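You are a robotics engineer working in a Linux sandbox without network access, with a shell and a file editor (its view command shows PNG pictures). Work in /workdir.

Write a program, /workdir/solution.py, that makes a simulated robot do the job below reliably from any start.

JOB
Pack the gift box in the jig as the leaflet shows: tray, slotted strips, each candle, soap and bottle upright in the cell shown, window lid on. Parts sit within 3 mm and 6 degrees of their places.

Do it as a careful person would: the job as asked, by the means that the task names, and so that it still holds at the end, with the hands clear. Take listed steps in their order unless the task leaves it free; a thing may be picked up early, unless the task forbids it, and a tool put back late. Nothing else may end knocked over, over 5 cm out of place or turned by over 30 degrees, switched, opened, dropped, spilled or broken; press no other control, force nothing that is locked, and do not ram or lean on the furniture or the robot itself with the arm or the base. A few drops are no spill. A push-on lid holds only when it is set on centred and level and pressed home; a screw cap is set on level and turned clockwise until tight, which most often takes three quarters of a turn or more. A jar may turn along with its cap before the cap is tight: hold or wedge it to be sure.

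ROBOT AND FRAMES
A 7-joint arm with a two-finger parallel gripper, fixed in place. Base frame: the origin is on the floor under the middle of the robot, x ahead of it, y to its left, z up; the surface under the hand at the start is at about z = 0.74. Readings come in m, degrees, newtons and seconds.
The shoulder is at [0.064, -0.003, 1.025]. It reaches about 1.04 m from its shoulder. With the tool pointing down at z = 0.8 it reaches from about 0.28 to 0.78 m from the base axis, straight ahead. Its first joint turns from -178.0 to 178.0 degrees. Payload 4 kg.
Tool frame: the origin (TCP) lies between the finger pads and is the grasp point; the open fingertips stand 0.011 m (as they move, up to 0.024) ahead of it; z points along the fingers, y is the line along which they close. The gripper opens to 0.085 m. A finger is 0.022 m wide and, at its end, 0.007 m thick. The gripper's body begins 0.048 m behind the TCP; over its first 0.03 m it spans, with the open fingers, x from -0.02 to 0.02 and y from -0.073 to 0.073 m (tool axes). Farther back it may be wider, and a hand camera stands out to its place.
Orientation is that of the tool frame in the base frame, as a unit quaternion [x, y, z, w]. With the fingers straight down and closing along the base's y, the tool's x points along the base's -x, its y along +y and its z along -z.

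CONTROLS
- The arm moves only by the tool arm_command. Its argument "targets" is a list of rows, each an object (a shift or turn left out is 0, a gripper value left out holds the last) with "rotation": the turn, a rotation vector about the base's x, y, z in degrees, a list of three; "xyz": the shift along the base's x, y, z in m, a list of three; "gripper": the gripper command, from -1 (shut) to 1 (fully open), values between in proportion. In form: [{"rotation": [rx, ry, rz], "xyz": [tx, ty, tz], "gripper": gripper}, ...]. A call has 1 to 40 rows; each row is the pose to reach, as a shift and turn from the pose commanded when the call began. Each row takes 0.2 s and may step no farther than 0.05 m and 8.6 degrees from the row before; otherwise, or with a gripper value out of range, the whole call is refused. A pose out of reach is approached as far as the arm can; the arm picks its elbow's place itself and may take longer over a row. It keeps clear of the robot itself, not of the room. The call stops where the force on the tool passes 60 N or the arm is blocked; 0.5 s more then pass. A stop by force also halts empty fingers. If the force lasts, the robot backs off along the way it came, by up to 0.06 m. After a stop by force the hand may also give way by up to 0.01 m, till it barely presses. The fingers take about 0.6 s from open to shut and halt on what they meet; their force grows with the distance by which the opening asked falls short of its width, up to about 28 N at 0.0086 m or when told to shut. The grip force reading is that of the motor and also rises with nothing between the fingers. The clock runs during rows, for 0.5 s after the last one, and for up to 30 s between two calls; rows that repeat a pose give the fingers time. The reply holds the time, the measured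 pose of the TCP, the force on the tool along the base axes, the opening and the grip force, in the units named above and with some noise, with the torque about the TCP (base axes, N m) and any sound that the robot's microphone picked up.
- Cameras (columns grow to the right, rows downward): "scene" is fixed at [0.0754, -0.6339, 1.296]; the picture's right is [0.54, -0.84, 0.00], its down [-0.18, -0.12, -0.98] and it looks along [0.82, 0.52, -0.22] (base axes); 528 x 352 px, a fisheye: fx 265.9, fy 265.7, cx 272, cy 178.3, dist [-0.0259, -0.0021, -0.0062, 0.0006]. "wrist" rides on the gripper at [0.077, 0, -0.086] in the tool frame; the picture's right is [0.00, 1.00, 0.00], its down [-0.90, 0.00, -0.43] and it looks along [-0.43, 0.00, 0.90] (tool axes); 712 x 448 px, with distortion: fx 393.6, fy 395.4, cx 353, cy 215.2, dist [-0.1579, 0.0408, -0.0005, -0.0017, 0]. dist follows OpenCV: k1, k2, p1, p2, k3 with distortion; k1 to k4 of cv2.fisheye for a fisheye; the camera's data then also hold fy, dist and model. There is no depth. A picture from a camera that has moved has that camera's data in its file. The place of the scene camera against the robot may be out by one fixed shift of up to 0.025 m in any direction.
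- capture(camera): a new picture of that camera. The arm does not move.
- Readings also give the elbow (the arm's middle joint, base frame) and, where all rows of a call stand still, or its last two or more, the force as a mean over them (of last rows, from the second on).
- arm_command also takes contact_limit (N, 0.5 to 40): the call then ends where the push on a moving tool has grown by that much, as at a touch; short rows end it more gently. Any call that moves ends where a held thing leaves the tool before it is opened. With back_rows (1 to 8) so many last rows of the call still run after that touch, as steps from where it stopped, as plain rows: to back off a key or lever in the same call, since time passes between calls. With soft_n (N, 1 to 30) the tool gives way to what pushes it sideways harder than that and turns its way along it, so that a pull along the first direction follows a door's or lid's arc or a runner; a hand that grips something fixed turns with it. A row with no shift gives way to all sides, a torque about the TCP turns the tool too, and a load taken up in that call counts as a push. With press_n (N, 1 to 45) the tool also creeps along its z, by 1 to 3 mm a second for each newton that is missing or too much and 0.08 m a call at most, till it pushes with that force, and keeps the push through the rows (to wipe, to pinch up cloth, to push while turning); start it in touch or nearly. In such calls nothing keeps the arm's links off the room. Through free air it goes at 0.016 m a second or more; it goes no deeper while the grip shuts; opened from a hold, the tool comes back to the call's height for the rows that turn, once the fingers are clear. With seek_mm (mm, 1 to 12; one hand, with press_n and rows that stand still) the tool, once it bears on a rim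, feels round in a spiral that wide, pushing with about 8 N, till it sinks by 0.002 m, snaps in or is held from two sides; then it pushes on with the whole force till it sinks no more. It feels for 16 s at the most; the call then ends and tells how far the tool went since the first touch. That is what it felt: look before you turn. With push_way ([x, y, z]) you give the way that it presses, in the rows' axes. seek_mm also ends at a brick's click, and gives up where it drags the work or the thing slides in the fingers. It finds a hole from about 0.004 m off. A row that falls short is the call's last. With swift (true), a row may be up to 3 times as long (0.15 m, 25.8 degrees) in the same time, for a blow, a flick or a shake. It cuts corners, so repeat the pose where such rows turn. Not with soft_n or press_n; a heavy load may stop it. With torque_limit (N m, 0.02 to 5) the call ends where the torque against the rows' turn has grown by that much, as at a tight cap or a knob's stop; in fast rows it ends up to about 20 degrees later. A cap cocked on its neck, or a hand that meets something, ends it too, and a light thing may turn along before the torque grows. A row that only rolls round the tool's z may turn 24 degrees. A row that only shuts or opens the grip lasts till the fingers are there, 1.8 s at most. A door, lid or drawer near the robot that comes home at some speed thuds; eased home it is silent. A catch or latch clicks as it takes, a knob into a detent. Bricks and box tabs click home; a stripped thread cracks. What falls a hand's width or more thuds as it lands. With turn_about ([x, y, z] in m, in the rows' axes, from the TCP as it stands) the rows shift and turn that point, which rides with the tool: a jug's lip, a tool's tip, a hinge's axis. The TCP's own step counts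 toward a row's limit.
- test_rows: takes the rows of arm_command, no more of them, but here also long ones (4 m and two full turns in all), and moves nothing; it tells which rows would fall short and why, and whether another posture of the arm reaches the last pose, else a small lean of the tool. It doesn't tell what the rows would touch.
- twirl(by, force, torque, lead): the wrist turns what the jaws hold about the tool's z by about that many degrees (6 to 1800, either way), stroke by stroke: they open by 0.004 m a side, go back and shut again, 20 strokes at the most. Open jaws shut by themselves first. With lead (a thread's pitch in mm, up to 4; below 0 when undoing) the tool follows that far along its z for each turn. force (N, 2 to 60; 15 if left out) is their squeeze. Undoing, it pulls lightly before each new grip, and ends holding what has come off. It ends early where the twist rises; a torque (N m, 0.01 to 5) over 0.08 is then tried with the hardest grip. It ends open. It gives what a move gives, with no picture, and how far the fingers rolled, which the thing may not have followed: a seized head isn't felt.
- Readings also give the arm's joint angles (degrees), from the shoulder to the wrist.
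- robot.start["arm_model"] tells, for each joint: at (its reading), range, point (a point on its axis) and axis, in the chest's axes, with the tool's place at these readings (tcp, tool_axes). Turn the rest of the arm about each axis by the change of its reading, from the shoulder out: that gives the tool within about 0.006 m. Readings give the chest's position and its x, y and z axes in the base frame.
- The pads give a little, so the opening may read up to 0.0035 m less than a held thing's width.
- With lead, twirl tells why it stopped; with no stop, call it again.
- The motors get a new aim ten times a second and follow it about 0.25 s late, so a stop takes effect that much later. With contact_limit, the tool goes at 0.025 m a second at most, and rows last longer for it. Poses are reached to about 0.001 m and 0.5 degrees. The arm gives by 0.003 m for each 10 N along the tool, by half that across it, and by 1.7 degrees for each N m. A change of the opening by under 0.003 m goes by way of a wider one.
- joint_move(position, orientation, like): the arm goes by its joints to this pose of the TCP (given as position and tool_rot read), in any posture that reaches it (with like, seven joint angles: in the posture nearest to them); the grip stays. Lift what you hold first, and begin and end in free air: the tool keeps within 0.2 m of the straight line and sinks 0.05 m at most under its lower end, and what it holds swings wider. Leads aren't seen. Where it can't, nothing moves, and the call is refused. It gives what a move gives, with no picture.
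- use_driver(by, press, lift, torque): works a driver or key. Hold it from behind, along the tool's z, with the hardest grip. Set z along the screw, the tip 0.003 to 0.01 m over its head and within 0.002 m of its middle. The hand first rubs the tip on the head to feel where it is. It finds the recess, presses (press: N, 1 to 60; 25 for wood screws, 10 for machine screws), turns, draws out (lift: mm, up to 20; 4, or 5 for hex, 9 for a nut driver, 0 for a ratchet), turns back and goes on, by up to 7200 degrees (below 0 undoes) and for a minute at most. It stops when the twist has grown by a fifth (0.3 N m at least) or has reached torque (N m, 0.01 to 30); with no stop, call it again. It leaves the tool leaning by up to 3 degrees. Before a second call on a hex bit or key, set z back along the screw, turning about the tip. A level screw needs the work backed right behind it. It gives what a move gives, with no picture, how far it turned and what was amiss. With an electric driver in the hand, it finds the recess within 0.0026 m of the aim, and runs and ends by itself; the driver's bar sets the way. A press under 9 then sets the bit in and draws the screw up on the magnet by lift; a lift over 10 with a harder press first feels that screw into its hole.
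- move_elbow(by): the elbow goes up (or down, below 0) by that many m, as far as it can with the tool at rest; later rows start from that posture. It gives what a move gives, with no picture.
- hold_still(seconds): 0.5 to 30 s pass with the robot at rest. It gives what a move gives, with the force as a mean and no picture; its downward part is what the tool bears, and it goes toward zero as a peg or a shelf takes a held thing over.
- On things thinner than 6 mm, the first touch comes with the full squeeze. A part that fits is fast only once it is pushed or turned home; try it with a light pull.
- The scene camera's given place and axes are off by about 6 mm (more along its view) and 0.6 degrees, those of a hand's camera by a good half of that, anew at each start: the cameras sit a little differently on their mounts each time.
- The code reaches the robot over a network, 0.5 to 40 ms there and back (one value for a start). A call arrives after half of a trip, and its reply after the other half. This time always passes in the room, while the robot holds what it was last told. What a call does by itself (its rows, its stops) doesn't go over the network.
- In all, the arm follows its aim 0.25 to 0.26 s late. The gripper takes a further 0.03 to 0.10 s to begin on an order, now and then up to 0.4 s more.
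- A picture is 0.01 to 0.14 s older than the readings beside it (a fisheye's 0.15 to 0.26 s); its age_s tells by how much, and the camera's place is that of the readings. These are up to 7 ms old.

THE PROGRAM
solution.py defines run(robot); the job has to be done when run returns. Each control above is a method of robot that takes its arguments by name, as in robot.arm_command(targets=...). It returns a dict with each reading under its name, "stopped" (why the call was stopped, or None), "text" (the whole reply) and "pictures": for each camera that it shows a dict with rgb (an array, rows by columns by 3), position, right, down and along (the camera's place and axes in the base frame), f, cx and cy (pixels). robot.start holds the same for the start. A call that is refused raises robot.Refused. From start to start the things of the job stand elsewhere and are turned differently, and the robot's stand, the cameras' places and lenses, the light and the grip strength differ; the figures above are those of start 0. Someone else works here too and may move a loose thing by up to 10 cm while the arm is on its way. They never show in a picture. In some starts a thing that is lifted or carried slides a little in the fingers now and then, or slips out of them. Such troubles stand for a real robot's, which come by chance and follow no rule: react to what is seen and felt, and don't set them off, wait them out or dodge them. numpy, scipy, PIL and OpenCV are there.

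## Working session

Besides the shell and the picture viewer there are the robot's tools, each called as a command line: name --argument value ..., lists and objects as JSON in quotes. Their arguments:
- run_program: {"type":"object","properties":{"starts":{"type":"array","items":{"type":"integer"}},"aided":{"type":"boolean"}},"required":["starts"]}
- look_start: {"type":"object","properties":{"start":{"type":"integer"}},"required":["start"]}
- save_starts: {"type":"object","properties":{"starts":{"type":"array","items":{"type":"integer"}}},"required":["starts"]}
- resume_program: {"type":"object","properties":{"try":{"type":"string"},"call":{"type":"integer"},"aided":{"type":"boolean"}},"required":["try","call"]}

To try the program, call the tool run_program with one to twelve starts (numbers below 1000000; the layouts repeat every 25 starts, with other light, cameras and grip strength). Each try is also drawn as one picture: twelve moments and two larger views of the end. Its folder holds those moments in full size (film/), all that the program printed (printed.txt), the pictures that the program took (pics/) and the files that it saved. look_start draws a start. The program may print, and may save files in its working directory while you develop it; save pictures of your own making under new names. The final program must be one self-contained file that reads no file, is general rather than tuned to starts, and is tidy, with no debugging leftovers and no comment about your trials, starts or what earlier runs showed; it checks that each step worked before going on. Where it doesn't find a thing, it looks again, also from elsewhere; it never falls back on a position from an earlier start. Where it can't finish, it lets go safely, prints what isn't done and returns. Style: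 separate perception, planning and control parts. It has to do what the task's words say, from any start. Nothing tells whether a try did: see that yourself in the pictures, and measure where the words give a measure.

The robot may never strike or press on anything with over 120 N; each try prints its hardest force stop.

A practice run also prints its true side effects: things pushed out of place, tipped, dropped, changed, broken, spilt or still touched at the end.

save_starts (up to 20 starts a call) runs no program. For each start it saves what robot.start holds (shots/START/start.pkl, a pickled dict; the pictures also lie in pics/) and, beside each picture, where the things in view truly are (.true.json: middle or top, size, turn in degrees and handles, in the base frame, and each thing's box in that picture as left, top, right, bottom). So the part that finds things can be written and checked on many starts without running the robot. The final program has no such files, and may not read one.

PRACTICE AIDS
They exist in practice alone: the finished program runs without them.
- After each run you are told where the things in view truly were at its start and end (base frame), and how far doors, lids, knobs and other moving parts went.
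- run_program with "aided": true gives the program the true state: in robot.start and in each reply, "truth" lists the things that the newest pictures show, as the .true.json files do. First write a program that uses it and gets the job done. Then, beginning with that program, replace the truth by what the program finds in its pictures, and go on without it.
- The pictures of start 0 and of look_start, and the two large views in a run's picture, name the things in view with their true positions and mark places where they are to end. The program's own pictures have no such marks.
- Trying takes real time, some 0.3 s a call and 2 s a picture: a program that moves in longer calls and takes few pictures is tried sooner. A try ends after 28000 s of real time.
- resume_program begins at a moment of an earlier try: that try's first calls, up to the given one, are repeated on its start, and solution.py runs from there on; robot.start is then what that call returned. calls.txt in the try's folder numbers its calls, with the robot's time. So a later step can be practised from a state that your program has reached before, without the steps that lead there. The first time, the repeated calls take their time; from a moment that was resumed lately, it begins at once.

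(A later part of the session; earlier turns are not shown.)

```bash
cd /workdir && cat src/20_things.py src/27_parts.py src/40_control.py
```

```text
# ======================================================================================
# Perception: the jig, the tray, the strips and the lid
# ======================================================================================

SLIDING = slack(10, 10, 0.03, 0.02, 0.02, 2)


def board_outline(eye):
    return rectangle(JIG_HALF, -JIG_BEVEL, "brown")


def jig_outline(eye):
    edges = [edge for edge in board_outline(eye) if (eye - edge.points[0]) @ edge.outward[0] < 0]
    blocks = [(s * BLOCK_OUTER[0] * X, s * X, Y) for s in (-1, 1)]
    blocks += [(s * BLOCK_OUTER[1] * Y + t * BLOCK_SPREAD * X, s * Y, X) for s, t in product((-1, 1), (-1, 1))]
    for middle, out, run in blocks:
        top = middle + BLOCK_HEIGHT * Z
        edges.append(line(top - run * BLOCK_HALF_LENGTH * 0.9, top + run * BLOCK_HALF_LENGTH * 0.9, out, "bright"))
        for side in (-run, run):
            corner = top + side * BLOCK_HALF_LENGTH
            edges.append(line(corner - out * 0.002, corner - out * 0.011, side, "bright", 3 * MM))
    return edges


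def find_jig(pictures):
    """The jig, with its x to the robot's right and its y away from the robot, or None."""
    grid = ground_grid((0.45, 0.2), 0.65, TABLE_HEIGHT + JIG_THICKNESS, 6 * MM)
    layers = [(evidence(pictures, "jig", grid), slab(JIG_HALF, 0.2, 0)),
              (evidence(pictures, "brown", grid), slab(JIG_HALF, 0.02, 0.02))]
    (score, pose), = search(layers, grid, 0.21, np.arange(0, 180, 3))
    if score < 0.4:
        return None
    if pose[:2, 1] @ pose[:2, 3] < 0:
        pose = pose @ flat((0, 0, 0), 180)
    fit = fit_edges(pose, board_outline, pictures, 12 * MM, slack(10, 10, 3, 0.5, 0.5, 3))
    return fit.pose if fit.support > 0.4 else None


def calibrate_on_jig(jig, pictures):
    """Fit the jig and the camera's mount together to pictures taken from several sides."""
    rough = fit_edges(level(jig, TABLE_HEIGHT + JIG_THICKNESS), board_outline, pictures, 14 * MM, SLIDING, calibrate=True)
    return fit_edges(rough.pose, jig_outline, pictures, 2 * MM, SLIDING, calibrate=True)


def refit_jig(guess, pictures):
    fit = fit_edges(level(guess, TABLE_HEIGHT + JIG_THICKNESS), board_outline, pictures, 8 * MM, SLIDING)
    return fit.pose if fit.support > 0.55 else None


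def tray_silhouette(eye):
    return silhouette([box(TRAY_HALF, 0, TRAY_STEP), box(RIM_OUTER, TRAY_STEP, TRAY_HEIGHT)], eye, "brown")


def tray_rim(eye, spacing=6 * MM):
    """Both edges of the rim's top, which is lit better than the walls below it."""
    edges = rectangle(RIM_OUTER, TRAY_HEIGHT, "bright", spacing=spacing)
    for edge in rectangle(RIM_INNER, TRAY_HEIGHT, "bright", inward=True, spacing=spacing):
        if (eye - edge.points[0]) @ edge.outward[0] > 0.1 * eye[2]:
            edges.append(some(edge, np.abs(np.abs(edge.points[:, 1]) - CELL / 2) > 6 * MM))
    return edges


def tray_outline(eye):
    return tray_silhouette(eye) + tray_rim(eye)


def refine_tray(guess, pictures, reach):
    """The silhouette guides best on the bench, and the rim on the jig, which is brown too."""
    roughs = [fit_edges(guess, outline, pictures, reach, slack(10, 10, 5, 3, 3, 4)) for outline in (tray_silhouette, tray_rim)]
    return max((fit_edges(rough.pose, tray_outline, pictures, 1.5 * MM, slack(3, 3, 3, 2, 2, 2)) for rough in roughs),
               key=lambda fit: fit.count)


def find_tray(pictures, near, within):
    grid = ground_grid(near, within + 0.15, TABLE_HEIGHT + MAT_THICKNESS + TRAY_HEIGHT, 5 * MM)
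    layers = [(evidence(pictures, "kraft", grid), slab(RIM_OUTER, 0.2, 0.02))]
    fits = [refine_tray(shifted(pose, -TRAY_HEIGHT * Z), pictures, 12 * MM)
            for score, pose in search(layers, grid, 0.17, np.arange(0, 180, 3), keep=2) if score > 0.35]
    return best_fit(fits)


def best_fit(fits, support=0.5, count=30):
    return max((fit for fit in fits if fit.support > support and fit.count > count), key=lambda fit: fit.count, default=None)


def strip_outline(kind, buried=0.0):
    """Edges of a strip whose lowest `buried` is hidden."""
    half = np.array([STRIP_LENGTH[kind], STRIP_THICKNESS]) / 2

    def outline(eye):
        edges = silhouette([box(half, buried, STRIP_HEIGHT)], eye, "brown", 4 * MM)
        edges = [edge for edge in edges if edge.points[:, 2].max() > buried + MM]
        side = Y * np.sign(eye[1])
        top = side * half[1] + STRIP_HEIGHT * Z
        return edges + [line(top - half[0] * X, top + half[0] * X, side, "bright")]
    return outline


RACK = ["short"] * 3 + ["long"] * 2


def refine_standing_strip(kind, guess, pictures, reach):
    return fit_edges(guess, strip_outline(kind, PAD_THICKNESS - STRIP_FOOT), pictures, reach, slack(5, 4, 0.5, 2, 0.3, 2))


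def find_rack(pictures, jig):
    """The poses of the five strips that stand in the pad, from near to far, or None."""
    def pattern(x, y):
        wanted = np.zeros(x.shape, int)
        for index, kind in enumerate(RACK):
            off, end = np.abs(y - (index - 2) * STRIP_PITCH), np.abs(x) - STRIP_LENGTH[kind] / 2
            wanted += (off < 2.5 * MM) & (end < 0)
            wanted -= (off < 2.5 * MM) & (end > 4 * MM) & (end < 0.03) | (np.abs(off - 0.014) < 2 * MM) & (end < 0)
        return wanted

    foot = TABLE_HEIGHT + STRIP_FOOT
    grid = ground_grid(place(jig, (-0.33, -0.08, 0)), 0.27, foot + 0.7 * STRIP_HEIGHT, 2.5 * MM)
    yaws = bearing(jig[:3, 0]) + np.arange(-20, 20.1, 1.5)
    (score, rack), = search([(evidence(pictures, "brown", grid, strict=False), pattern)], grid, 0.16, yaws)
    rack[2, 3] = foot
    fits = [refine_standing_strip(kind, rack @ frame((index - 2) * STRIP_PITCH * Y), pictures, 6 * MM)
            for index, kind in enumerate(RACK)]
    return [fit.pose for fit in fits] if score > 0.25 and all(fit.support > 0.3 for fit in fits) else None


def lid_silhouette(eye):
    return silhouette([box(LID_HALF, 0, LID_HEIGHT)], eye, "brown")


def lid_outline(eye):
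    edges = lid_silhouette(eye) + rectangle(LID_HALF - LID_FRAME, LID_HEIGHT, "bright", inward=True)
    edges += [edge for edge in rectangle(LID_HALF, LID_HEIGHT, "bright") if (eye - edge.points[0]) @ edge.outward[0] > 0]
    edges = [some(edge, np.abs(edge.points[:, 0]) > RIBBON_HALF + 3 * MM) for edge in edges]
    for across, along in product((-1, 1), (-1, 1)):
        start = np.array([across * RIBBON_HALF, along * 0.025, LID_HEIGHT])
        edges.append(line(start, start + along * 0.055 * Y, across * X, "ribbon"))
    return edges


def refine_lid(guess, pictures, reach):
    rough = fit_edges(guess, lid_silhouette, pictures, reach, slack(10, 10, 5, 3, 3, 4))
    return fit_edges(rough.pose, lid_outline, pictures, 2.5 * MM, slack(3, 3, 3, 2, 2, 2))


def find_lid(pictures, near, within):
    def ribbon(x, y):
        return (outside(x, y, (RIBBON_HALF, LID_HALF[1])) < 0).astype(int)

    grid = ground_grid(near, within + 0.15, TABLE_HEIGHT + PAD_THICKNESS + LID_HEIGHT, 4 * MM)
    layers = [(evidence(pictures, "kraft", grid, strict=False), slab(LID_HALF, LID_FRAME, 0.02)),
              (evidence(pictures, "ribbon", grid, strict=False), ribbon)]
    fits = [refine_lid(shifted(pose, -LID_HEIGHT * Z), pictures, 12 * MM)
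            for score, pose in search(layers, grid, 0.17, np.arange(0, 180, 3), keep=2) if score > 0.15]
    return best_fit(fits, support=0.4)


# ======================================================================================
# Perception: keeping track of a part
# ======================================================================================

def outline_of(kind, buried=0.0):
    """The edges of a part, less those in its lowest `buried`."""
    if kind in STRIP_LENGTH:
        return strip_outline(kind, buried)
    whole = good_outline(kind) if kind in GOOD_HEIGHT else {"tray": tray_outline, "lid": lid_outline}[kind]
    return lambda eye: [some(edge, edge.points[:, 2] >= buried) for edge in whole(eye)]


def in_shadow(outline):
    """In the hand's shadow, cardboard loses its colour."""
    return lambda eye: [edge._replace(look="any") if edge.look == "brown" else edge for edge in outline(eye)]


def refit(part, pictures):
    """The pose of a part that rests near where it was last seen, or None if it is not there."""
    if part.kind in GOOD_HEIGHT:
        fits = [refine_good(part.kind, part.pose, pictures, slack(5, 5, 1 if tilt(part.pose) < 50 else 5, 2, 2, 0.01))]
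        if tilt(part.pose) < 5:
            upright = refine_good(part.kind, level(part.pose), pictures, slack(5, 5, 0.3, 0.1, 0.1, 0.01))
            fits = [upright._replace(count=1.25 * upright.count)] + fits
        fit = best_fit(fits, count=20)
    elif part.kind in STRIP_LENGTH:
        outline, room = strip_outline(part.kind, PAD_THICKNESS - STRIP_FOOT), slack(5, 4, 0.5, 2, 0.3, 2)
        fit = best_fit([fit_edges(part.pose, outline, pictures, 4 * MM, room)])
        fit = fit or best_fit([fit_edges(part.pose, in_shadow(outline), pictures, 2.5 * MM, room)])
    else:
        fit = best_fit([(refine_tray if part.kind == "tray" else refine_lid)(part.pose, pictures, 5 * MM)], support=0.45)
    return None if fit is None else fit.pose


def refit_rim(tray, pictures):
    """The pose of the tray in the jig, judged by its rim alone, or None."""
    fit = best_fit([fit_edges(tray, tray_rim, pictures, reach, slack(4, 4, 0.1, 0.1, 0.1, 1)) for reach in (2 * MM, 5 * MM)], support=0.55)
    return None if fit is None else fit.pose


def refit_in_cell(part, pictures):
    """The pose of a good that stands upright in its cell, of which only the top shows, or None."""
    outline = outline_of(part.kind, TRAY_HEIGHT - TRAY_FLOOR - 5 * MM)
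    guess, = scan_edges([part.pose], lattice(7.5 * MM, 1.5 * MM), outline, pictures)
    fit = best_fit([fit_edges(guess, outline, pictures, 2 * MM, slack(3, 3, 0.3, 0.1, 0.1, 0.01))], support=0.45, count=12)
    return None if fit is None else fit.pose


def refit_held(part, picture):
    """The pose of a part between the pads: as it was taken, unless it has clearly slid or swivelled."""
    outline, tool = in_shadow(outline_of(part.kind)), picture.tool
    across = np.abs(part.pose[:3, :3].T @ tool[:3, 1]) > 0.7
    loose = slack(*np.where(across, 0.3, 4), *np.where(across, 3, 0.5))
    if part.kind in GOOD_HEIGHT:
        loose[5], tight = 0.01, slack(0.3, 0.3, 0.3, 0.2, 0.2, 0.01)
    else:
        tight = np.minimum(loose, slack(4, 4, 0.3, 0.2, 0.2, 0.5))
    slides, swivels = lattice(12 * MM, 2 * MM) @ tool[:3, [0, 2, 1]].T, range(-20, 21, 4)
    if part.kind in STRIP_LENGTH:
        loose, slides, swivels = tight, np.outer(np.arange(-14, 15) * MM, part.pose[:3, 0]), [0]
    guesses = scan_edges([swung(part.pose, tool[:3, 3], tool[:3, 1] * angle) for angle in swivels], slides, outline, [picture], MM)
    taken = max((fit_edges(part.pose, outline, [picture], reach, tight) for reach in (1.5 * MM, 5 * MM)), key=lambda fit: fit.count)
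    slid = best_fit([fit_edges(guess, outline, [picture], 2 * MM, loose) for guess in guesses[:3]], count=1.3 * taken.count + 3)
    return slid.pose if slid else taken.pose if taken.support > 0.4 else part.pose


def find_part(part, pictures, within, others):
    """The pose of a part that may be anywhere within a distance of where it was, or None."""
    if part.kind in GOOD_HEIGHT:
        found = [good for ground in (0, JIG_THICKNESS, JIG_THICKNESS + TRAY_HEIGHT - 4 * MM)
                 for good in find_goods(pictures, part.middle, within, [part.kind], TABLE_HEIGHT + ground)
                 if all(norm(good.middle - other.middle) > 0.025 for other in others)]
        fit = best_fit([refine_good(part.kind, good.pose, pictures) for good in found], count=25)
    elif part.kind in STRIP_LENGTH:
        fit = None
    else:
        fit = (find_tray if part.kind == "tray" else find_lid)(pictures, part.middle, within)
    return None if fit is None else fit.pose

# ======================================================================================
# Control
# ======================================================================================

class Hand:
    """Moves the arm and the gripper, and keeps the latest readings."""

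    def __init__(self, robot):
        self.robot, self.camera = robot, Camera()
        self._read(robot.start)
        self.aim = self.pose
        self.tool_in_camera = inverse(camera_pose(robot.start["pictures"]["wrist"])) @ self.pose

    def _read(self, reply):
        self.pose = frame(reply["position"], Rotation.from_quat(reply["tool_rot"]).as_matrix())
        self.opening, self.force, self.moment = reply["gripper_width"], np.array(reply["wrist_force"]), np.array(reply["moment"])
        self.joints, self.stopped = np.array(reply["joint angles"]), reply["stopped"]

    def _call(self, control, **arguments):
        try:
            reply = getattr(self.robot, control)(**arguments)
        except self.robot.Refused as refusal:
            raise Trouble(f"the robot refused: {refusal}") from refusal
        if "position" in reply:
            self._read(reply)
        return reply

    def look(self):
        data = self._call("capture", camera="wrist")["pictures"]["wrist"]
        self.pose = camera_pose(data) @ self.tool_in_camera
        return Picture(data, self.camera, self.pose, self.opening)

    def follow(self, path, opening=None, **options):
        """Pass through poses, one row each. Returns whether the robot got to the end."""
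        while path:
            rows = []
            for pose in path[:40]:
                swing = turn_vector(pose[:3, :3] @ self.aim[:3, :3].T)
                if norm(swing) > 165:
                    break
                rows.append({"xyz": (pose[:3, 3] - self.aim[:3, 3]).tolist(), "rotation": swing.tolist()})
                if opening is not None:
                    rows[-1]["gripper"] = float(np.clip(2 * opening / WIDE_OPEN - 1, -1, 1))
            self._call("arm_command", targets=rows, **options)
            self.aim, path = path[len(rows) - 1], path[len(rows):]
            if self.stopped or apart(self.pose, self.aim)[0] > 8 * MM:
                self.aim = self.pose
                return False
        return True

    def move(self, path, opening=None):
        if not self.follow(path, opening):
            raise Trouble(f"a move ended early ({self.stopped})")

    def go(self, goal, opening=None):
        self.move(straight(self.aim, goal), opening)

    def settle(self, goal, within=0.9 * MM):
        """The arm wanders a little while it moves; take that out by small steps."""
        for _ in range(4):
            shift, swing = apart(self.pose, goal)
            if shift < within and swing < 0.5:
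                break
            self.aim = self.pose
            self.go(blend(self.pose, goal, 0.8))
        self.aim = self.pose

    def feel(self, goal, force, step=5 * MM, **options):
        """Move slowly toward a pose until something pushes back. Returns how much of the way was left."""
        shift, swing = apart(self.aim, goal)
        way, count = unit(goal[:3, 3] - self.aim[:3, 3]), int(np.ceil(max(shift / step, swing / 1.5, 1)))
        self.follow([blend(self.aim, goal, (k + 1) / count) for k in range(count)], contact_limit=force, **options)
        return (goal[:3, 3] - self.pose[:3, 3]) @ way

    def press(self, path, way, force):
        """Follow a path while pushing another way with a steady force."""
        self.follow(path, press_n=force, push_way=list(map(float, way)))
        self.aim = self.pose

    def grip(self, opening):
        self.follow([self.aim], opening)

    def swing_to(self, tool):
        """Go to a pose by the joints, with the elbow up."""
        self._call("joint_move", position=tool[:3, 3].tolist(), like=posture(tool)[0].tolist(),
                   orientation=Rotation.from_matrix(tool[:3, :3]).as_quat().tolist())
        self.aim = self.pose
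```

```bash
cd /workdir && cat src/30_planning.py
```

```text
# ======================================================================================
# Planning: what the arm reaches, and the room that the hand and the things take up
# ======================================================================================

SHOULDER = np.array([0.06, 0.0, 1.025])
UPPER_ARM, FOREARM, WRIST_TO_TCP = 0.4208, 0.3143, 0.3095
LENS, SIGHT = np.array([0.077, 0.0, -0.086]), unit(np.array([-0.25, 0.0, 0.99]))
WIDE_OPEN, FINGER_HALF = 0.085, 11 * MM
HOVER, CRUISE_HEIGHT = 0.075, TABLE_HEIGHT + 0.085

# A box, or the cylinder within it, given by two corners in the frame `pose`.
Solid = namedtuple("Solid", "pose corners round", defaults=[False])


def hand_axes(heading, pitch=0.0):
    """Fingers down and camera toward `heading`; a pitch below 0 leans the fingertips that way too."""
    return turn(Z * heading) @ turn(Y * pitch) @ turn(X * 180)


def raised(pose, height):
    return shifted(pose, Z * height)


def posture(tool):
    """The joint angles for a pose of the tool with the elbow up, and the distance from shoulder to wrist."""
    wrist = place(tool, -WRIST_TO_TCP * Z) - SHOULDER
    span = norm(wrist)
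    elbow = np.arccos(np.clip((span ** 2 - UPPER_ARM ** 2 - FOREARM ** 2) / (2 * UPPER_ARM * FOREARM), -1, 1))
    lift = angle_between(wrist, Z) - bearing((UPPER_ARM + FOREARM * np.cos(elbow), FOREARM * np.sin(elbow)))
    hand = (turn(Z * bearing(wrist)) @ turn(Y * (lift + np.degrees(elbow)))).T @ tool[:3, :3]
    wrist_joints = -bearing(hand[:, 2]), angle_between(hand[:, 2], Z), bearing(hand[2])
    return np.array([bearing(wrist), lift, 0.0, np.degrees(elbow), *wrist_joints]), span


def reachable(tool, strict=True):
    """Plans are strict, so that there is room left for corrections."""
    joints, span = posture(tool)
    spare = 1.0 if strict else 0.0
    return (0.27 + 0.02 * spare < span < 0.728 - 0.012 * spare and abs(joints[4]) < 110 - 20 * spare
            and 12 + 8 * spare < joints[5] < 114 - 5 * spare and abs(joints[6]) < 170 - 12 * spare)


def walls(inner, outer, height):
    ends = [np.array([(inner[0], -outer[1], 0), (outer[0], outer[1], height)]),
            np.array([(-outer[0], inner[1], 0), (outer[0], outer[1], height)])]
    return ends + [corners * (-1, -1, 1) for corners in ends]


BODY = {
    "tray": walls(RIM_INNER, TRAY_HALF, TRAY_HEIGHT) + [box(TRAY_HALF, 0, TRAY_FLOOR)],
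    "lid": [box(LID_HALF, 0, LID_HEIGHT), box(BOW_HALF, LID_HEIGHT, LID_HEIGHT + BOW_HEIGHT)],
    "bottle": [box([GOOD_RADIUS] * 2, 0, CAP_FOOT - 4 * MM), box([CAP_RADIUS] * 2, 0, HEIGHT["bottle"])],
    **{kind: [box([GOOD_RADIUS] * 2, 0, HEIGHT[kind])] for kind in ("candle", "soap")},
    **{kind: [box((length / 2, STRIP_THICKNESS / 2), 0, STRIP_HEIGHT)] for kind, length in STRIP_LENGTH.items()},
}


def solids(part):
    return [Solid(part.pose, corners, part.kind in GOOD_HEIGHT) for corners in BODY[part.kind]]


def furniture(bench, jig, pad, plan):
    """The bench with the wall at its left end, the jig, the pad and the leaflet, as far as they are known."""
    shapes = [(frame(), box((2, 2), 0, TABLE_HEIGHT)), (bench, np.array([(-1.5, -1, -1), (-0.58, 1, 1)])),
              (jig, box(JIG_HALF, -JIG_THICKNESS, 0)), (pad, np.column_stack([PAD_CORNERS, (-PAD_THICKNESS, 0)])),
              (plan, np.array([(*-PLAN_CENTRE, -0.1), (*(LEAFLET_SIZE - PLAN_CENTRE), 0.005)]))]
    return [Solid(pose, corners) for pose, corners in shapes if pose is not None]


def distances(solid, points):
    half = np.abs(solid.corners[1] - solid.corners[0]) / 2
    own = np.abs(local(solid.pose, points) - solid.corners.mean(axis=0))
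    over = np.stack([norm(own[..., :2]), own[..., 2]], axis=-1) - half[1:] if solid.round else own - half
    return norm(np.maximum(over, 0)) + np.minimum(over.max(axis=-1), 0)


def skin(corners, spacing):
    """Points all over the faces of a box."""
    ticks = [np.linspace(a, b, int(abs(b - a) / spacing) + 2) for a, b in corners.T]
    points = np.array(list(product(*ticks)))
    return points[np.any((points == corners[0]) | (points == corners[1]), axis=1)]


def part_skin(kind):
    points = np.concatenate([skin(corners, 0.015) for corners in BODY[kind]])
    if kind in GOOD_HEIGHT:
        points[:, :2] *= GOOD_RADIUS / np.maximum(norm(points[:, :2]), GOOD_RADIUS)[:, None]
    return points


def hand_skin(opening):
    sections = [piece[:4] + share * (piece[4:] - piece[:4]) for piece in finger_pieces(opening) for share in np.linspace(0, 1, 6)]
    finger = np.unique(np.concatenate([skin(section[[0, 3]], 0.012) for section in sections]), axis=0)
    body = [skin(np.array(corners), 0.025) for corners in (
        [(-0.020, -0.045, -0.078), (0.020, 0.045, -0.048)],
        [(-0.072, -0.045, -0.125), (0.107, 0.045, -0.072)],
        [(-0.048, -0.048, -0.350), (0.082, 0.048, -0.125)])]
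    return np.concatenate([finger, finger * (1, -1, 1)] + body)


def clearance(points, obstacles, enough):
    """The least distance from points to obstacles, or `enough` if it is more."""
    low, high = points.min(axis=0), points.max(axis=0)
    least = enough
    for solid in obstacles:
        if distances(solid, (low + high) / 2) < norm(high - low) / 2 + least:
            least = min(least, distances(solid, points).min())
    return least


# ======================================================================================
# Planning: paths and viewpoints
# ======================================================================================

ROW_SHIFT, ROW_TURN = 0.045, 7.8


def eased(rows):
    """Shares of the way for a move that takes so many rows at full speed, with a soft start and end."""
    count = int(rows) + 1
    while True:
        speeds = np.minimum(1, np.minimum(np.arange(count) + 1, count - np.arange(count)) / 2.5)
        if speeds.sum() >= rows:
            return np.cumsum(speeds) / speeds.sum()
        count += 1


def straight(start, goal):
    shift, swing = apart(start, goal)
    return [blend(start, goal, share) for share in eased(max(shift / ROW_SHIFT, swing / ROW_TURN))]


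def polar(tool):
    """Bearing and distance from the arm's first axis, height, heading against the bearing, pitch and roll."""
    offset = tool[:3, 3] - SHOULDER
    heading, pitch, roll = Rotation.from_matrix(tool[:3, :3] @ turn(X * 180)).as_euler("ZYX", degrees=True)
    return np.array([bearing(offset), norm(offset[:2]), tool[2, 3], wrap(heading - bearing(offset)), pitch, roll])


def from_polar(values):
    azimuth, radius, height, spin, pitch, roll = values
    position = SHOULDER * (1, 1, 0) + turn(Z * azimuth) @ (radius, 0, height)
    return frame(position, hand_axes(azimuth + spin, pitch) @ turn(X * roll))


def arc(start, goal):
    """A path round the arm's first axis, on which the wrist never winds past its stop."""
    first, change = polar(start), polar(goal) - polar(start)
    probes = [from_polar(first + share * change) for share in np.linspace(0, 1, 9)]
    rows = 8 * np.max([np.divide(apart(a, b), (ROW_SHIFT, ROW_TURN)) for a, b in zip(probes, probes[1:])])
    return [from_polar(first + share * change) for share in eased(rows)]


def route(start, goal, points, obstacles):
    """A path up, over and down for a hand whose surface, with its load, is `points`."""
    def aloft(tool, height):
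        return raised(tool, max(0.0, height - place(tool, points)[:, 2].min()))

    def drawn_in(tool, radius):
        values = polar(tool)
        return from_polar([values[0], min(values[1], radius), *values[2:]])

    ways = product((9, 0.62, 0.55, 0.48), (0, 0.02, 0.05, 0.12, -0.025, -0.05))
    for radius, extra in sorted(ways, key=lambda way: max(way[1], -10 * way[1]) - min(way[0], 0.7)):
        first, last = aloft(start, CRUISE_HEIGHT + extra), aloft(goal, CRUISE_HEIGHT + extra)
        stops = [first, drawn_in(first, radius), drawn_in(last, radius), last]
        over = [pose for a, b in zip(stops, stops[1:]) if not np.allclose(a, b, atol=1e-4) for pose in arc(a, b)]
        room = min(0.008, *(0.8 * clearance(place(end, points), obstacles, 1.0) for end in (first, last)))
        if room > 0.003 and all(reachable(pose, strict=False) for pose in over + ([first] if first[2, 3] > start[2, 3] else [])) and \
                all(clearance(place(pose, points), obstacles, room) >= room for pose in over):
            up, down = (straight(a, b) if abs(a[2, 3] - b[2, 3]) > 0.1 * MM else [] for a, b in ((start, first), (last, goal)))
            return up + over + down
    raise Trouble("there is no free path")


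def viewpoint(target, distance, obstacles, spin=0.0, pitch=-20.0, lean=0.0):
    """A pose from which the camera sees `target`; `lean` tips its gaze away from the robot."""
    azimuth, points = bearing(target - SHOULDER), hand_skin(WIDE_OPEN)
    for share, extra in product((1, 0.6, 0), sorted(range(-40, 41, 5), key=abs)):
        axes = turn(Z * azimuth) @ turn(Y * -(lean + extra)) @ hand_axes(share * spin, pitch)
        tool = frame(target - axes @ (LENS + SIGHT * distance), axes)
        if reachable(tool) and clearance(place(tool, points), obstacles, 0.02) >= 0.02:
            return tool
    raise Trouble("there is no place to look from")


# ======================================================================================
# Planning: grasps
# ======================================================================================

# The tool's pose in the part's frame, the width between the pads when they hold it,
# the openings for taking it and for letting it go, and how much this grip is disliked.
Grip = namedtuple("Grip", "tool width approach release cost")
# A grip with its cost where it is used, and the likeness of the part that it refers to.
Choice = namedtuple("Choice", "cost grip pose")
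DIP_ANGLE = {"long": 6.0, "short": 10.0}
OVERHANG = 68 * MM  # of a wall or strip beyond the fingers, so that its end is in the picture


def pinch(point, heading, pitch, depth, width):
    """The tool aimed at a point on top of a part, with the lowest corner of its fingers `depth` below it."""
    axes, angle = hand_axes(heading, pitch), np.radians(pitch)
    ahead = (depth - FINGER_HALF * abs(np.sin(angle))) / np.cos(angle)
    return frame(point + axes[:, 2] * (ahead - fingertip(width)), axes)


def grips(kind):
    """The grips with which a part can be put into its place."""
    top = Z * HEIGHT[kind]
    if kind == "tray":
        middle, width = (RIM_OUTER + RIM_INNER) / 2, RIM_OUTER - RIM_INNER
        spots = [((RIM_OUTER[0] - OVERHANG, side * middle[1], 0), 0, width[1], 0.0) for side in (-1, 1)]
        spots += [((side * middle[0], RIM_OUTER[1] - OVERHANG, 0), 90, width[0], 1.5) for side in (-1, 1)]
        spots += [((CELL / 2, side * middle[1], 0), 0, width[1], 2.5) for side in (-1, 1)]
        return [Grip(pinch(top + spot, heading, pitch, 18 * MM, w), w, 0.022, 0.016, cost + abs(pitch) / 15)
                for spot, heading, w, cost in spots for pitch in range(-30, 31, 10)]
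    if kind in STRIP_LENGTH:
        spot = top + X * (STRIP_LENGTH[kind] / 2 - OVERHANG)
        return [Grip(pinch(spot, 0, pitch, depth * MM, STRIP_THICKNESS), STRIP_THICKNESS, opening * MM, 0.014, cost + abs(pitch) / 10)
                for depth, opening, cost in ((21, 18, 0), (17, 14, 1), (14, 13, 2.5)) for pitch in range(-30, 21, 5)]
    if kind == "lid":
        return [bow_grip(0, pitch, 0.045) for pitch in range(-30, 31, 10)]
    width = 2 * (CAP_RADIUS if kind == "bottle" else GOOD_RADIUS)
    depth = min(15 * MM, HEIGHT[kind] + TRAY_FLOOR - TRAY_HEIGHT - 2 * MM)
    return [Grip(pinch(top, 0, pitch, depth, width), width, width + 0.018, width + 0.008, abs(pitch + 3) / 15)
            for pitch in (0, -10, 10, -20, 20, -30, 30, -45, 45)]


def bow_grip(skew, pitch, opening):
    width = 2 * BOW_HALF[1]
    tool = pinch(Z * (LID_HEIGHT + BOW_HEIGHT), skew, pitch, BOW_HEIGHT - 2 * MM, width)
    return Grip(tool, width, opening, opening, abs(skew) / 10 + abs(pitch) / 15)


def makeshift_grips(kind):
    """Further grips, which are only good for moving a part to where it can be taken properly."""
    if kind == "lid":
        return [bow_grip(skew, pitch, 0.045 + abs(skew) * 0.8 * MM) for skew in range(-50, 51, 10) for pitch in range(-55, 1, 5)]
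    if kind in GOOD_HEIGHT:
        width, side = 2 * GOOD_RADIUS, frame(Z * 0.024, turn(Y * 90))
        return [Grip(side @ pinch(Z * 0, heading, pitch, 13 * MM, width), width, width + 0.018, width + 0.012, abs(pitch) / 15)
                for heading in (0, 180) for pitch in range(-40, 41, 20)]
    return []


def resting_places(kind, pad):
    """Poses on the pad in which a part may be put down for a while."""
    if kind in STRIP_LENGTH:
        return [pad @ frame(Y * (index * STRIP_PITCH + side * 9 * MM)) for index in range(-2, 3) for side in (-1, 1)]
    if kind == "lid":
        return [pad @ flat(Y * y, yaw) for y in (-0.02, 0.03, 0.08) for yaw in range(0, 180, 15)]
    spots = [(0.09, -1.5 * STRIP_PITCH, 0), (0.0, -0.5 * STRIP_PITCH, 0)]
    lying = frame((-HEIGHT[kind] / 2, 0, GOOD_RADIUS), turn(Y * 90))
    return [pad @ frame(spot) for spot in spots] + [pad @ flat(spot, yaw) @ lying for spot in spots for yaw in range(0, 360, 45)]


def likenesses(part):
    """The poses in which a part looks the same as it does now."""
    return [part.pose @ flat((0, 0, 0), yaw) for yaw in range(0, 360, 15 if part.kind in GOOD_HEIGHT else 180)]


def nearest_likeness(part, pose):
    return min(likenesses(part), key=lambda likeness: apart(likeness, pose)[1])


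def easiest(part, tool_in_part, opening, obstacles, near, strict=True, dip=0.0):
    """Of a part's likenesses, the one for which the hand is best placed: (cost, pose), or (inf, None).

    The arm must also be able to tip the part's front end down by `dip`.
    """
    points, options = hand_skin(opening), []
    for pose in likenesses(part):
        tool = pose @ tool_in_part
        tipped = raised(swung(tool, tool[:3, 3], pose[:3, 1] * dip), 0.055)
        if tool[2, 2] < -0.5 and all(reachable(stage, strict) for stage in (tool, raised(tool, HOVER), tipped)):
            spin, slant = polar(tool)[3], 180 - tilt(tool)
            options.append((abs(spin - polar(near)[3]) / 200 * (1 + (slant / 35) ** 4) + (spin / 150) ** 4, pose))
    best = np.inf, None
    for cost, pose in sorted(options, key=lambda option: option[0]):
        if cost < best[0]:
            hand = place(pose @ tool_in_part, points)
            room = clearance(hand, obstacles, 6 * MM)
            if room > 0.3 * MM and cost + (6 - room / MM) ** 2 / 8 < best[0]:
                best = cost + (6 - room / MM) ** 2 / 8, pose
    return best


def choose_grip(part, goal, choices, obstacles, near):
    """The grip that best suits a part both where it is and at its goal."""
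    best = Choice(np.inf, None, None)
    for grip in sorted(choices, key=lambda grip: grip.cost):
        if grip.cost < best.cost:
            taking, pose = easiest(part, grip.tool, grip.approach, obstacles, near)
            if grip.cost + taking < best.cost:
                leaving, _ = easiest(Part(part.kind, goal), grip.tool, grip.release, obstacles, pose @ grip.tool,
                                     dip=DIP_ANGLE.get(part.kind, 0.0))
                best = min(best, Choice(grip.cost + taking + leaving, grip, pose), key=lambda choice: choice.cost)
    return best


def free_places(kind, places, obstacles):
    points = part_skin(kind)
    above = points[points[:, 2] > 0.02] if kind in STRIP_LENGTH else points
    return [pose for pose in places if clearance(place(raised(pose, 5 * MM), above), obstacles, 1.0) > 4 * MM]


def choose_detour(part, goal, places, obstacles, near):
    """A grip for moving a part to a place from where it can go on to its goal, and that place."""
    onward = [choose_grip(Part(part.kind, pose), goal, grips(part.kind), obstacles, near).cost for pose in places]
    choices = [grip for grip in grips(part.kind) + makeshift_grips(part.kind)
               if easiest(part, grip.tool, grip.approach, obstacles, near)[1] is not None]
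    best = np.inf, Choice(np.inf, None, None), None
    for cost, pose in zip(onward, places):
        if cost < best[0]:
            choice = choose_grip(part, pose, choices, obstacles, near)
            best = min(best, (cost + choice.cost, choice, pose), key=lambda option: option[0])
    return best[1:]
```

```bash
cd /workdir && sed -n 1,260p src/50_job.py
```

```text
# ======================================================================================
# The job: looking round
# ======================================================================================

ATTEMPTS = 6
BENCH_VIEWS = [(0.04, -0.07), (0.14, 0.12), (0.38, 0.10), (0.36, -0.07), (-0.30, -0.06), (-0.28, 0.14)]


class Explorer:
    """Moves about without touching anything, and keeps what is known about the bench."""

    def __init__(self, robot):
        self.hand = Hand(robot)
        self.bench = self.jig = self.pad = self.plan = self.layout = self.tray = self.lid = None
        self.strips, self.goods = [], []
        self.held = self.in_hand = None

    def parts(self, but=None):
        return [part for part in [self.tray, self.lid] + self.strips + self.goods if part not in (None, but, self.held)]

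    def obstacles(self, but=None):
        things = [solid for part in self.parts(but) if not part.lost for solid in solids(part)]
        return furniture(self.bench, self.jig, self.pad, self.plan) + things

    def travel(self, goal, opening=None):
        points = hand_skin(max(opening or 0, self.hand.opening))
        if self.held:
            points = np.concatenate([points, place(self.in_hand, part_skin(self.held.kind))])
        self.hand.move(route(self.hand.aim, goal, points, self.obstacles()), opening)

    def view(self, target, distance, **way):
        self.travel(viewpoint(target, distance, self.obstacles(), **way), None if self.held else WIDE_OPEN)
        return self.hand.look()

    def view_bench(self, x, y, distance, **way):
        return self.view(place(self.bench, (x, y, 0)), distance, **way)

    def locate_jig(self):
        for azimuth in (30, 0, 60, 15, 45):
            self.hand.swing_to(from_polar((azimuth, 0.58, 1.15, 0, -25, 0)))
            pictures = [self.hand.look()]
            self.bench = self.jig = find_jig(pictures)
            if self.jig is None:
                continue
            pictures += [self.view_bench(0, 0, 0.36, spin=spin, pitch=pitch) for spin, pitch in ((80, 12), (0, -25), (-80, 12))]
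            fit = calibrate_on_jig(self.jig, pictures)
            if fit.support > 0.5:
                self.bench = self.jig = fit.pose
                return
        raise Trouble("the jig was not found")

    def read_leaflet(self):
        for x, distance, spin in ((0.11, 0.29, -80), (0.06, 0.30, -50), (0.16, 0.27, -100), (0.1, 0.36, 0)):
            pictures = [self.view(place(self.bench, (x, 0.23, 0.025)), distance, spin=spin, pitch=-15, lean=30)]
            self.plan = find_plan(pictures, self.bench)
            self.layout = self.plan is not None and read_plan(pictures, self.plan)
            if self.layout:
                return
        raise Trouble("the leaflet could not be read")

    def locate_rack_and_lid(self):
        for shift in (0.0, 0.05, -0.05):
            pictures = [self.view_bench(-0.33, y + shift, distance) for y, distance in ((0.17, 0.45), (-0.06, 0.33))]
            rack, lid = find_rack(pictures, self.bench), find_lid(pictures, place(self.bench, (-0.33, 0.15, 0)), 0.25)
            if rack and lid:
                self.strips, self.lid = [Part(kind, pose) for kind, pose in zip(RACK, rack)], Part("lid", lid.pose)
                self.pad = level(rack[2], TABLE_HEIGHT + PAD_THICKNESS)
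                return
        raise Trouble("the strips or the lid were not found")

    def locate_tray_and_goods(self):
        pictures = []
        for shift in (0.0, 0.06, -0.06):
            pictures += [self.view_bench(x + shift, y - shift / 2, 0.44) for x, y in BENCH_VIEWS[:4]]
            tray = find_tray(pictures, place(self.bench, (0.3, 0.1, 0)), 0.3)
            self.goods = find_goods(pictures, place(self.bench, (0.18, -0.02, 0)), 0.45)
            if tray and len(self.goods) >= len(self.layout):
                break
        if not tray:
            raise Trouble("the tray was not found")
        self.tray = Part("tray", tray.pose)

    def spot(self, part):
        """Look for a part from where the hand is. Returns whether it is still about where it was."""
        before, pose = part.pose, refit(part, [self.hand.look()])
        part.lost = pose is None
        if part.lost:
            return False
        part.pose = nearest_likeness(Part(part.kind, pose), before)
        shift, swing = apart(part.pose, before)
        return shift < 12 * MM and swing < 15

    def seek(self, part):
        """Look for a lost part, first around where it was and then all over the bench."""
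        near = [(*local(self.bench, part.middle)[:2], 0.36, spin) for spin in (-45, 45)]
        wide = [(x, y, 0.44, 0) for x, y in BENCH_VIEWS]
        pictures = []
        for views, within in ((near, 0.2), (wide, 0.7)):
            pictures += [self.view_bench(x, y, distance, spin=spin) for x, y, distance, spin in views]
            pose = find_part(part, pictures, within, [other for other in self.parts(part) if other.kind == part.kind])
            if pose is not None:
                part.pose, part.lost = pose, False
                return
        raise Trouble(f"the {part.kind} was not found")

    def measure_jig(self):
        """The jig is loose. Find it again, and return the picture of it."""
        picture = self.view(self.jig[:3, 3], 0.27, spin=polar(self.hand.aim)[3])
        pose = refit_jig(self.jig, [picture])
        if pose is None:
            pictures = [self.view(self.jig[:3, 3], 0.45, spin=spin) for spin in (-45, 45)]
            pose = find_jig(pictures)
            if pose is None:
                raise Trouble("the jig was not seen")
            self.jig = pose
            picture = self.view(self.jig[:3, 3], 0.27)
            pose = refit_jig(self.jig, [picture])
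        self.jig = self.jig if pose is None else pose
        return picture

    def measure_tray(self):
        """Measure the jig and the tray in it, and return the picture of them."""
        picture = self.measure_jig()
        pose = refit(Part("tray", self.jig), [picture])
        if pose is None:
            raise Trouble("the tray was not seen in the jig")
        self.move_tray(pose)
        return picture

    def move_tray(self, pose):
        self.tray.pose = pose
        for part in self.parts():
            if part.seat is not None:
                part.pose = pose @ part.seat


# ======================================================================================
# The job: taking things and putting them down
# ======================================================================================

DIP, DIP_GAP = 10 * MM, {"long": 1.0 * MM, "short": 1.8 * MM}
CIRCLE = np.array([turn(Z * angle) @ X for angle in range(0, 360, 45)])


class Handler(Explorer):
    """Takes parts, carries them and fits them in."""

    def __init__(self, robot):
        super().__init__(robot)
        self.grip = self.origin = None

    def holding(self):
        return self.held is not None and 0.55 * self.grip.width < self.hand.opening < self.grip.approach - 3 * MM

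    def carrying(self, pose):
        """The pose of the tool that brings the held part to a pose."""
        return pose @ inverse(self.in_hand)

    def places_for(self, part):
        places = [self.origin] if part is self.tray else resting_places(part.kind, self.pad)
        return free_places(part.kind, places, self.obstacles(but=part))

    def fetch(self, part, goal):
        """Take a part so that it can go to its goal; if need be, move it to a better place first."""
        for _ in range(ATTEMPTS):
            if part.lost:
                self.seek(part)
            obstacles, stop = self.obstacles(but=part), None
            choice = choose_grip(part, goal, grips(part.kind), obstacles, self.hand.aim)
            if choice.grip is None and part is not self.tray:
                choice, stop = choose_detour(part, goal, self.places_for(part), obstacles, self.hand.aim)
            if choice.grip is None:
                part.lost = True
                raise Trouble(f"there is no way to grasp the {part.kind}")
            part.pose = choice.pose
            self.travel(raised(part.pose @ choice.grip.tool, HOVER), choice.grip.approach)
            if self.spot(part):
                self.take(part, choice.grip)
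                if stop is None:
                    return
                self.put_down([stop])
        raise Trouble(f"the {part.kind} could not be taken")

    def take(self, part, grip):
        """From above a part, close the fingers on it."""
        hand, tool = self.hand, part.pose @ grip.tool
        hand.go(raised(tool, 0.028), grip.approach)
        if hand.feel(tool, 4.0) > 5 * MM:
            part.lost = part.seat is None
            raise Trouble(f"the fingers met something on their way to the {part.kind}")
        hand.settle(tool, 2.0 * MM)
        slip = local(tool, hand.pose[:3, 3]) * (1, 0, 1)
        hand.grip(0.0)
        self.held, self.in_hand, self.grip, self.origin = part, shifted(inverse(grip.tool), -slip), grip, part.pose
        if not self.holding():
            raise Trouble(f"the fingers missed the {part.kind}")

    def carry(self, goals):
        """Bring the held part over the easiest of some goals and see how it sits in the fingers.

        Returns the likeness of that goal which it is to take, and the picture.
        """
        kind, hand = self.held.kind, self.hand
        options = [easiest(Part(kind, goal), inverse(self.in_hand), self.grip.release, self.obstacles(), hand.aim,
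                           strict=False, dip=DIP_ANGLE.get(kind, 0.0)) for goal in goals]
        _, goal = min(options, key=lambda option: option[0], default=(np.inf, None))
        if goal is None:
            raise Trouble(f"the hand cannot bring the {kind} to its place")
        self.travel(self.carrying(raised(goal, HOVER)))
        picture = hand.look()
        self.in_hand = inverse(hand.pose) @ refit_held(Part(kind, hand.pose @ self.in_hand), picture)
        return goal, picture

    def carry_to_tray(self, seat):
        """Bring the held part over a seat in the tray, which may have moved. Returns its goal."""
        for _ in range(2):
            goal, picture = self.carry([self.tray.pose @ seat])
            pose = refit_rim(self.tray.pose, [picture])
            if pose is not None:
                goal = pose @ inverse(self.tray.pose) @ goal
                self.move_tray(pose)
                break
            self.measure_tray()
        else:
            goal, _ = self.carry([self.tray.pose @ seat])
        return goal

    def release(self):
        self.hand.grip(self.grip.release)
        self.held.pose, self.held = self.hand.pose @ self.in_hand, None
        self.hand.go(raised(self.hand.aim, HOVER))

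    def put_down(self, places):
        part = self.held
        goal, _ = self.carry(places)
        self.hand.go(self.carrying(raised(goal, 0.03)))
        self.hand.feel(self.carrying(raised(goal, -0.015)), 3.0, step=7 * MM)
        self.release()
        part.lost = part is self.lid

    def square_strip(self):
        """Press the held strip flat onto the pad, and take it anew while it stands between the fingers."""
        hand = self.hand
        goal, _ = self.carry(self.places_for(self.held))
        hand.go(self.carrying(raised(goal, 0.035)))
        hand.feel(self.carrying(raised(goal, -6 * MM)), 12.0, soft_n=1.0)
        hand.grip(7 * MM)
        tool = goal @ self.grip.tool
        hand.settle(shifted(tool, goal[:3, 1] * local(goal, hand.pose[:3, 3])[1]), 1.2 * MM)
        hand.grip(0.0)
        self.in_hand = inverse(self.grip.tool)
        if not self.holding():
            raise Trouble("the fingers missed the strip")

    def set_down(self, goal):
        """From just above it, stand the held part exactly at its goal."""
        hand, tool = self.hand, self.carrying(goal)
        early = hand.feel(raised(tool, 4 * MM), 3.0, step=10 * MM)
        if early > 12 * MM:
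            raise Trouble(f"the {self.held.kind} met something on its way down")
```

```bash
cd /workdir && sed -n 260,520p src/50_job.py
```

```text
            raise Trouble(f"the {self.held.kind} met something on its way down")
        if hand.stopped:
            tool = raised(tool, hand.pose[2, 3] - tool[2, 3])
        for _ in range(3):
            hand.settle(raised(tool, 3.5 * MM), 1.2 * MM)
            hand.feel(raised(tool, -6 * MM), 2.0, step=5 * MM)
            if norm(hand.pose[:2, 3] - tool[:2, 3]) < 1.2 * MM:
                break

    def nudge(self, part, goal):
        """Shift a part by a few millimetres."""
        choice = choose_grip(part, goal, grips(part.kind), self.obstacles(but=part), self.hand.aim)
        if choice.grip is None:
            return
        goal, part.pose = goal @ inverse(nearest_likeness(part, goal)) @ choice.pose, choice.pose
        self.travel(raised(part.pose @ choice.grip.tool, HOVER), choice.grip.approach)
        self.take(part, choice.grip)
        self.set_down(goal)
        self.release()

    def lower_onto(self, goal, entry, force):
        """Lower the held part into a close fit that begins `entry` above its goal."""
        hand = self.hand
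        for offset in np.vstack([np.zeros((2, 3)), CIRCLE[[0, 4, 2, 6, 1, 5, 3, 7]] * 1.8 * MM]):
            tool = self.carrying(goal @ frame(offset))
            hand.go(raised(tool, entry + 5 * MM))
            hand.settle(raised(tool, entry + 5 * MM), 0.8 * MM)
            if hand.feel(raised(tool, entry - 7 * MM), 2.0, step=6 * MM) < 3 * MM and not hand.stopped:
                hand.feel(raised(tool, -6 * MM), force, step=6 * MM, soft_n=1.0)
                return
        raise Trouble(f"the {self.held.kind} does not go in")

    def slot_in(self, goal):
        """Dip one end of the held strip, keep it against the wall, lower the other end and push both home."""
        hand, kind, along, across = self.hand, self.held.kind, goal[:3, 0], goal[:3, 1]
        end, angle = X * STRIP_LENGTH[kind] / 2, DIP_ANGLE[kind]
        for gap in DIP_GAP[kind] + np.array([0, 0.8, 1.6]) * MM:
            on_rim = shifted(goal, Z * (TRAY_HEIGHT - TRAY_FLOOR) - along * gap)
            tipped = swung(on_rim, place(on_rim, end), across * angle)
            above, dipped = (self.carrying(tipped @ frame(Z * height)) for height in (4 * MM, -DIP))
            hand.go(above)
            hand.settle(above)
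            if hand.feel(dipped, 3.0, step=7 * MM) < 3 * MM:
                break
        else:
            raise Trouble("the strip's first end missed its place")
        wiggle = (0, 0, 1.5, 3, 1.5, 0, -1.5, -3, -1.5, 0) if kind == "long" else (0, 0, 0)
        hand.press([shifted(hand.aim, across * side * MM) for side in wiggle], along, 1.6)
        if (hand.pose[:3, 3] - dipped[:3, 3]) @ along > 12 * MM:
            raise Trouble("the strip did not meet the wall")
        rim = place(hand.aim @ self.in_hand, end + Z * DIP)
        hand.press([swung(hand.aim, rim, -across * angle * share) for share in np.linspace(0.1, 1, 7)], along, 1.6)
        if abs(hand.moment @ across) > 0.35:
            raise Trouble("the strip's second end missed its place")
        hand.go(shifted(hand.aim, -along * 1.6 * MM))
        self.push_home(self.carrying(goal)[2, 3])

    def push_home(self, height):
        """Push the held strip down, giving way sideways; where it catches on a slot's mouth, rub it round."""
        hand = self.hand
        for radius in (1.3 * MM, 2.2 * MM, 3 * MM, None):
            hand.feel(raised(hand.aim, height - hand.aim[2, 3] - 4 * MM), 10.0, soft_n=1.0)
            if not self.holding():
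                raise Trouble("the strip slipped")
            if hand.pose[2, 3] < height + 5 * MM:
                return
            if radius:
                caught = hand.pose
                for part in np.split(CIRCLE * radius, 4):
                    hand.press([frame((*(caught[:3, 3] + offset)[:2], hand.aim[2, 3]), caught[:3, :3]) for offset in part], -Z, 3.0)
                    if hand.pose[2, 3] < caught[2, 3] - 3 * MM:
                        break
        raise Trouble("the strip did not go down")

    def back_off(self):
        """After a mishap, get the hand back into free air."""
        hand = self.hand
        hand.aim = hand.pose
        if self.held and not self.holding():
            self.held.pose, self.held.lost, self.held.seat = hand.pose @ self.in_hand, True, None
            self.held = None
            if hand.opening > 1.5 * MM:
                hand.grip(self.grip.approach)
        if hand.pose[2, 3] < CRUISE_HEIGHT + 0.04:
            hand.feel(raised(hand.aim, 0.04), 15.0, step=10 * MM, soft_n=1.0)
            hand.aim = hand.pose


# ======================================================================================
# The job: the steps of the leaflet
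# ======================================================================================

def misplacement(pose, goal, half=(0.0, 0.0)):
    """How far the worst corner of a part lies beside its place."""
    corners = np.array(list(product((-half[0], half[0]), (-half[1], half[1]), [0.0])))
    return norm((place(pose, corners) - place(goal, corners))[:, :2]).max()


class Packer(Handler):
    """Each step may be run again after any mishap, and ends only when its result has been checked."""

    def steps(self):
        yield "finding the jig", self.locate_jig
        yield "reading the leaflet", self.read_leaflet
        yield "finding the strips and the lid", self.locate_rack_and_lid
        yield "finding the tray and the goods", self.locate_tray_and_goods
        yield "putting the tray into the jig", self.pack_tray
        for index, y in ((4, 0.5), (3, -0.5)):
            yield "setting in a long strip", partial(self.pack_strip, index, frame((0, y * CELL, TRAY_FLOOR)))
        for index, x in ((2, -1), (1, 0), (0, 1)):
            yield "setting in a short strip", partial(self.pack_strip, index, flat((x * CELL, 0, TRAY_FLOOR), 90))
        yield "centring the tray", self.centre_tray
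        for cell in product(range(3), range(4)):
            yield f"filling row {cell[0] + 1}, column {cell[1] + 1}", partial(self.pack_good, cell)
        yield "checking the goods", self.check_goods
        yield "putting the lid on", self.pack_lid

    def persist(self, step):
        for attempts_left in reversed(range(ATTEMPTS + 2)):
            try:
                return step()
            except Trouble as trouble:
                self.back_off()
                if not attempts_left:
                    raise
                print(f"Trying again: {trouble}.")

    def empty_hand(self):
        if self.held:
            self.put_down(self.places_for(self.held))

    def pack_tray(self):
        if self.origin is not None:
            self.empty_hand()
            self.measure_jig()
        self.fetch(self.tray, self.jig)
        self.lower_onto(self.carry([self.jig])[0], BLOCK_HEIGHT, 5.0)
        self.release()
        self.measure_tray()
        if apart(self.tray.pose, self.jig)[0] > 4.5 * MM or tilt(self.tray.pose) > 1.5:
            raise Trouble("the tray does not sit in the jig")

    def pack_strip(self, index, seat):
        strip = self.strips[index]
        if strip.seat is not None:
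            return
        if self.held:
            self.square_strip()
        else:
            self.fetch(strip, self.tray.pose @ seat)
        self.slot_in(self.carry_to_tray(seat))
        strip.seat = seat
        self.release()

    def centre_tray(self):
        """The tray has some play between the jig's blocks."""
        if self.held:
            self.release()
        for _ in range(2):
            self.measure_tray()
            if misplacement(self.tray.pose, self.jig, TRAY_HALF - CELL / 2) < 1.5 * MM:
                return
            self.nudge(self.tray, self.jig)
        self.measure_tray()

    def choose_good(self, kind, goal):
        """A good that is lost or lies on the tray goes first, and otherwise the handiest."""
        def cost(good):
            if good.lost or outside(*local(self.tray.pose, good.middle)[:2], TRAY_HALF) < 0:
                return -1
            return choose_grip(good, goal, grips(kind), self.obstacles(but=good), self.hand.aim).cost

        if not any(good.kind == kind and good.seat is None for good in self.goods):
            self.goods.append(Part(kind, self.bench @ frame(X * 0.3), lost=True))
        return min((good for good in self.goods if good.kind == kind and good.seat is None), key=cost)

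    def pack_good(self, cell):
        seat = frame(cell_centre(*cell) + Z * TRAY_FLOOR)
        if self.held:
            self.held.seat = None
            self.empty_hand()
        good = next((good for good in self.goods if good.seat is not None and np.allclose(good.seat, seat)), None)
        if good is None:
            good = self.choose_good(self.layout[cell], self.tray.pose @ seat)
            self.fetch(good, self.tray.pose @ seat)
            goal = self.carry_to_tray(seat)
            self.hand.go(self.carrying(raised(goal, TRAY_HEIGHT + 6 * MM)))
            self.set_down(goal)
            good.seat = seat
            self.release()
            picture = self.hand.look()
        else:
            picture = self.view(good.top, 0.18)
        for _ in range(3):
            if self.measure_good(good, picture) < 1.7 * MM:
                return
            self.nudge(good, self.tray.pose @ seat)
            picture = self.hand.look()

    def measure_good(self, good, picture):
        """How far a packed good stands from the middle of its cell."""
        tray = refit_rim(self.tray.pose, [picture])
        if tray is not None:
            self.move_tray(tray)
        goal = self.tray.pose @ good.seat
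        pose = refit_in_cell(Part(good.kind, goal), [picture])
        if pose is None:
            good.lost, good.seat = True, None
            raise Trouble(f"the {good.kind} does not stand in its cell")
        good.pose = pose
        return misplacement(pose, goal)

    def check_goods(self):
        picture = self.measure_tray()
        for cell, kind in self.layout.items():
            goal = self.tray.pose @ frame(cell_centre(*cell) + Z * TRAY_FLOOR)
            pose = refit_in_cell(Part(kind, goal), [picture])
            if self.held or pose is None or misplacement(pose, goal) > 2.3 * MM:
                self.pack_good(cell)

    def pack_lid(self):
        seat = frame(Z * TRAY_STEP)
        if self.held:
            self.empty_hand()
            self.measure_tray()
        self.fetch(self.lid, self.tray.pose @ seat)
        self.lower_onto(self.carry([self.tray.pose @ seat])[0], TRAY_HEIGHT - TRAY_STEP, 12.0)
        self.release()
        self.view(self.lid.top, 0.27, spin=polar(self.hand.aim)[3])
        if not self.spot(self.lid) or norm(self.lid.pose[:3, 3] - place(self.tray.pose, Z * TRAY_STEP)) > 5 * MM or tilt(self.lid.pose) > 1.5:
            raise Trouble("the lid does not sit on the tray")


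def run(robot):
    packer = Packer(robot)
    steps = list(packer.steps())
    for index, (_, step) in enumerate(steps):
        try:
            packer.persist(step)
        except Trouble as trouble:
            print(f"Stopped: {trouble}. Not done: {'; '.join(name for name, _ in steps[index:])}.")
            return
    print("The gift box is packed.")
```

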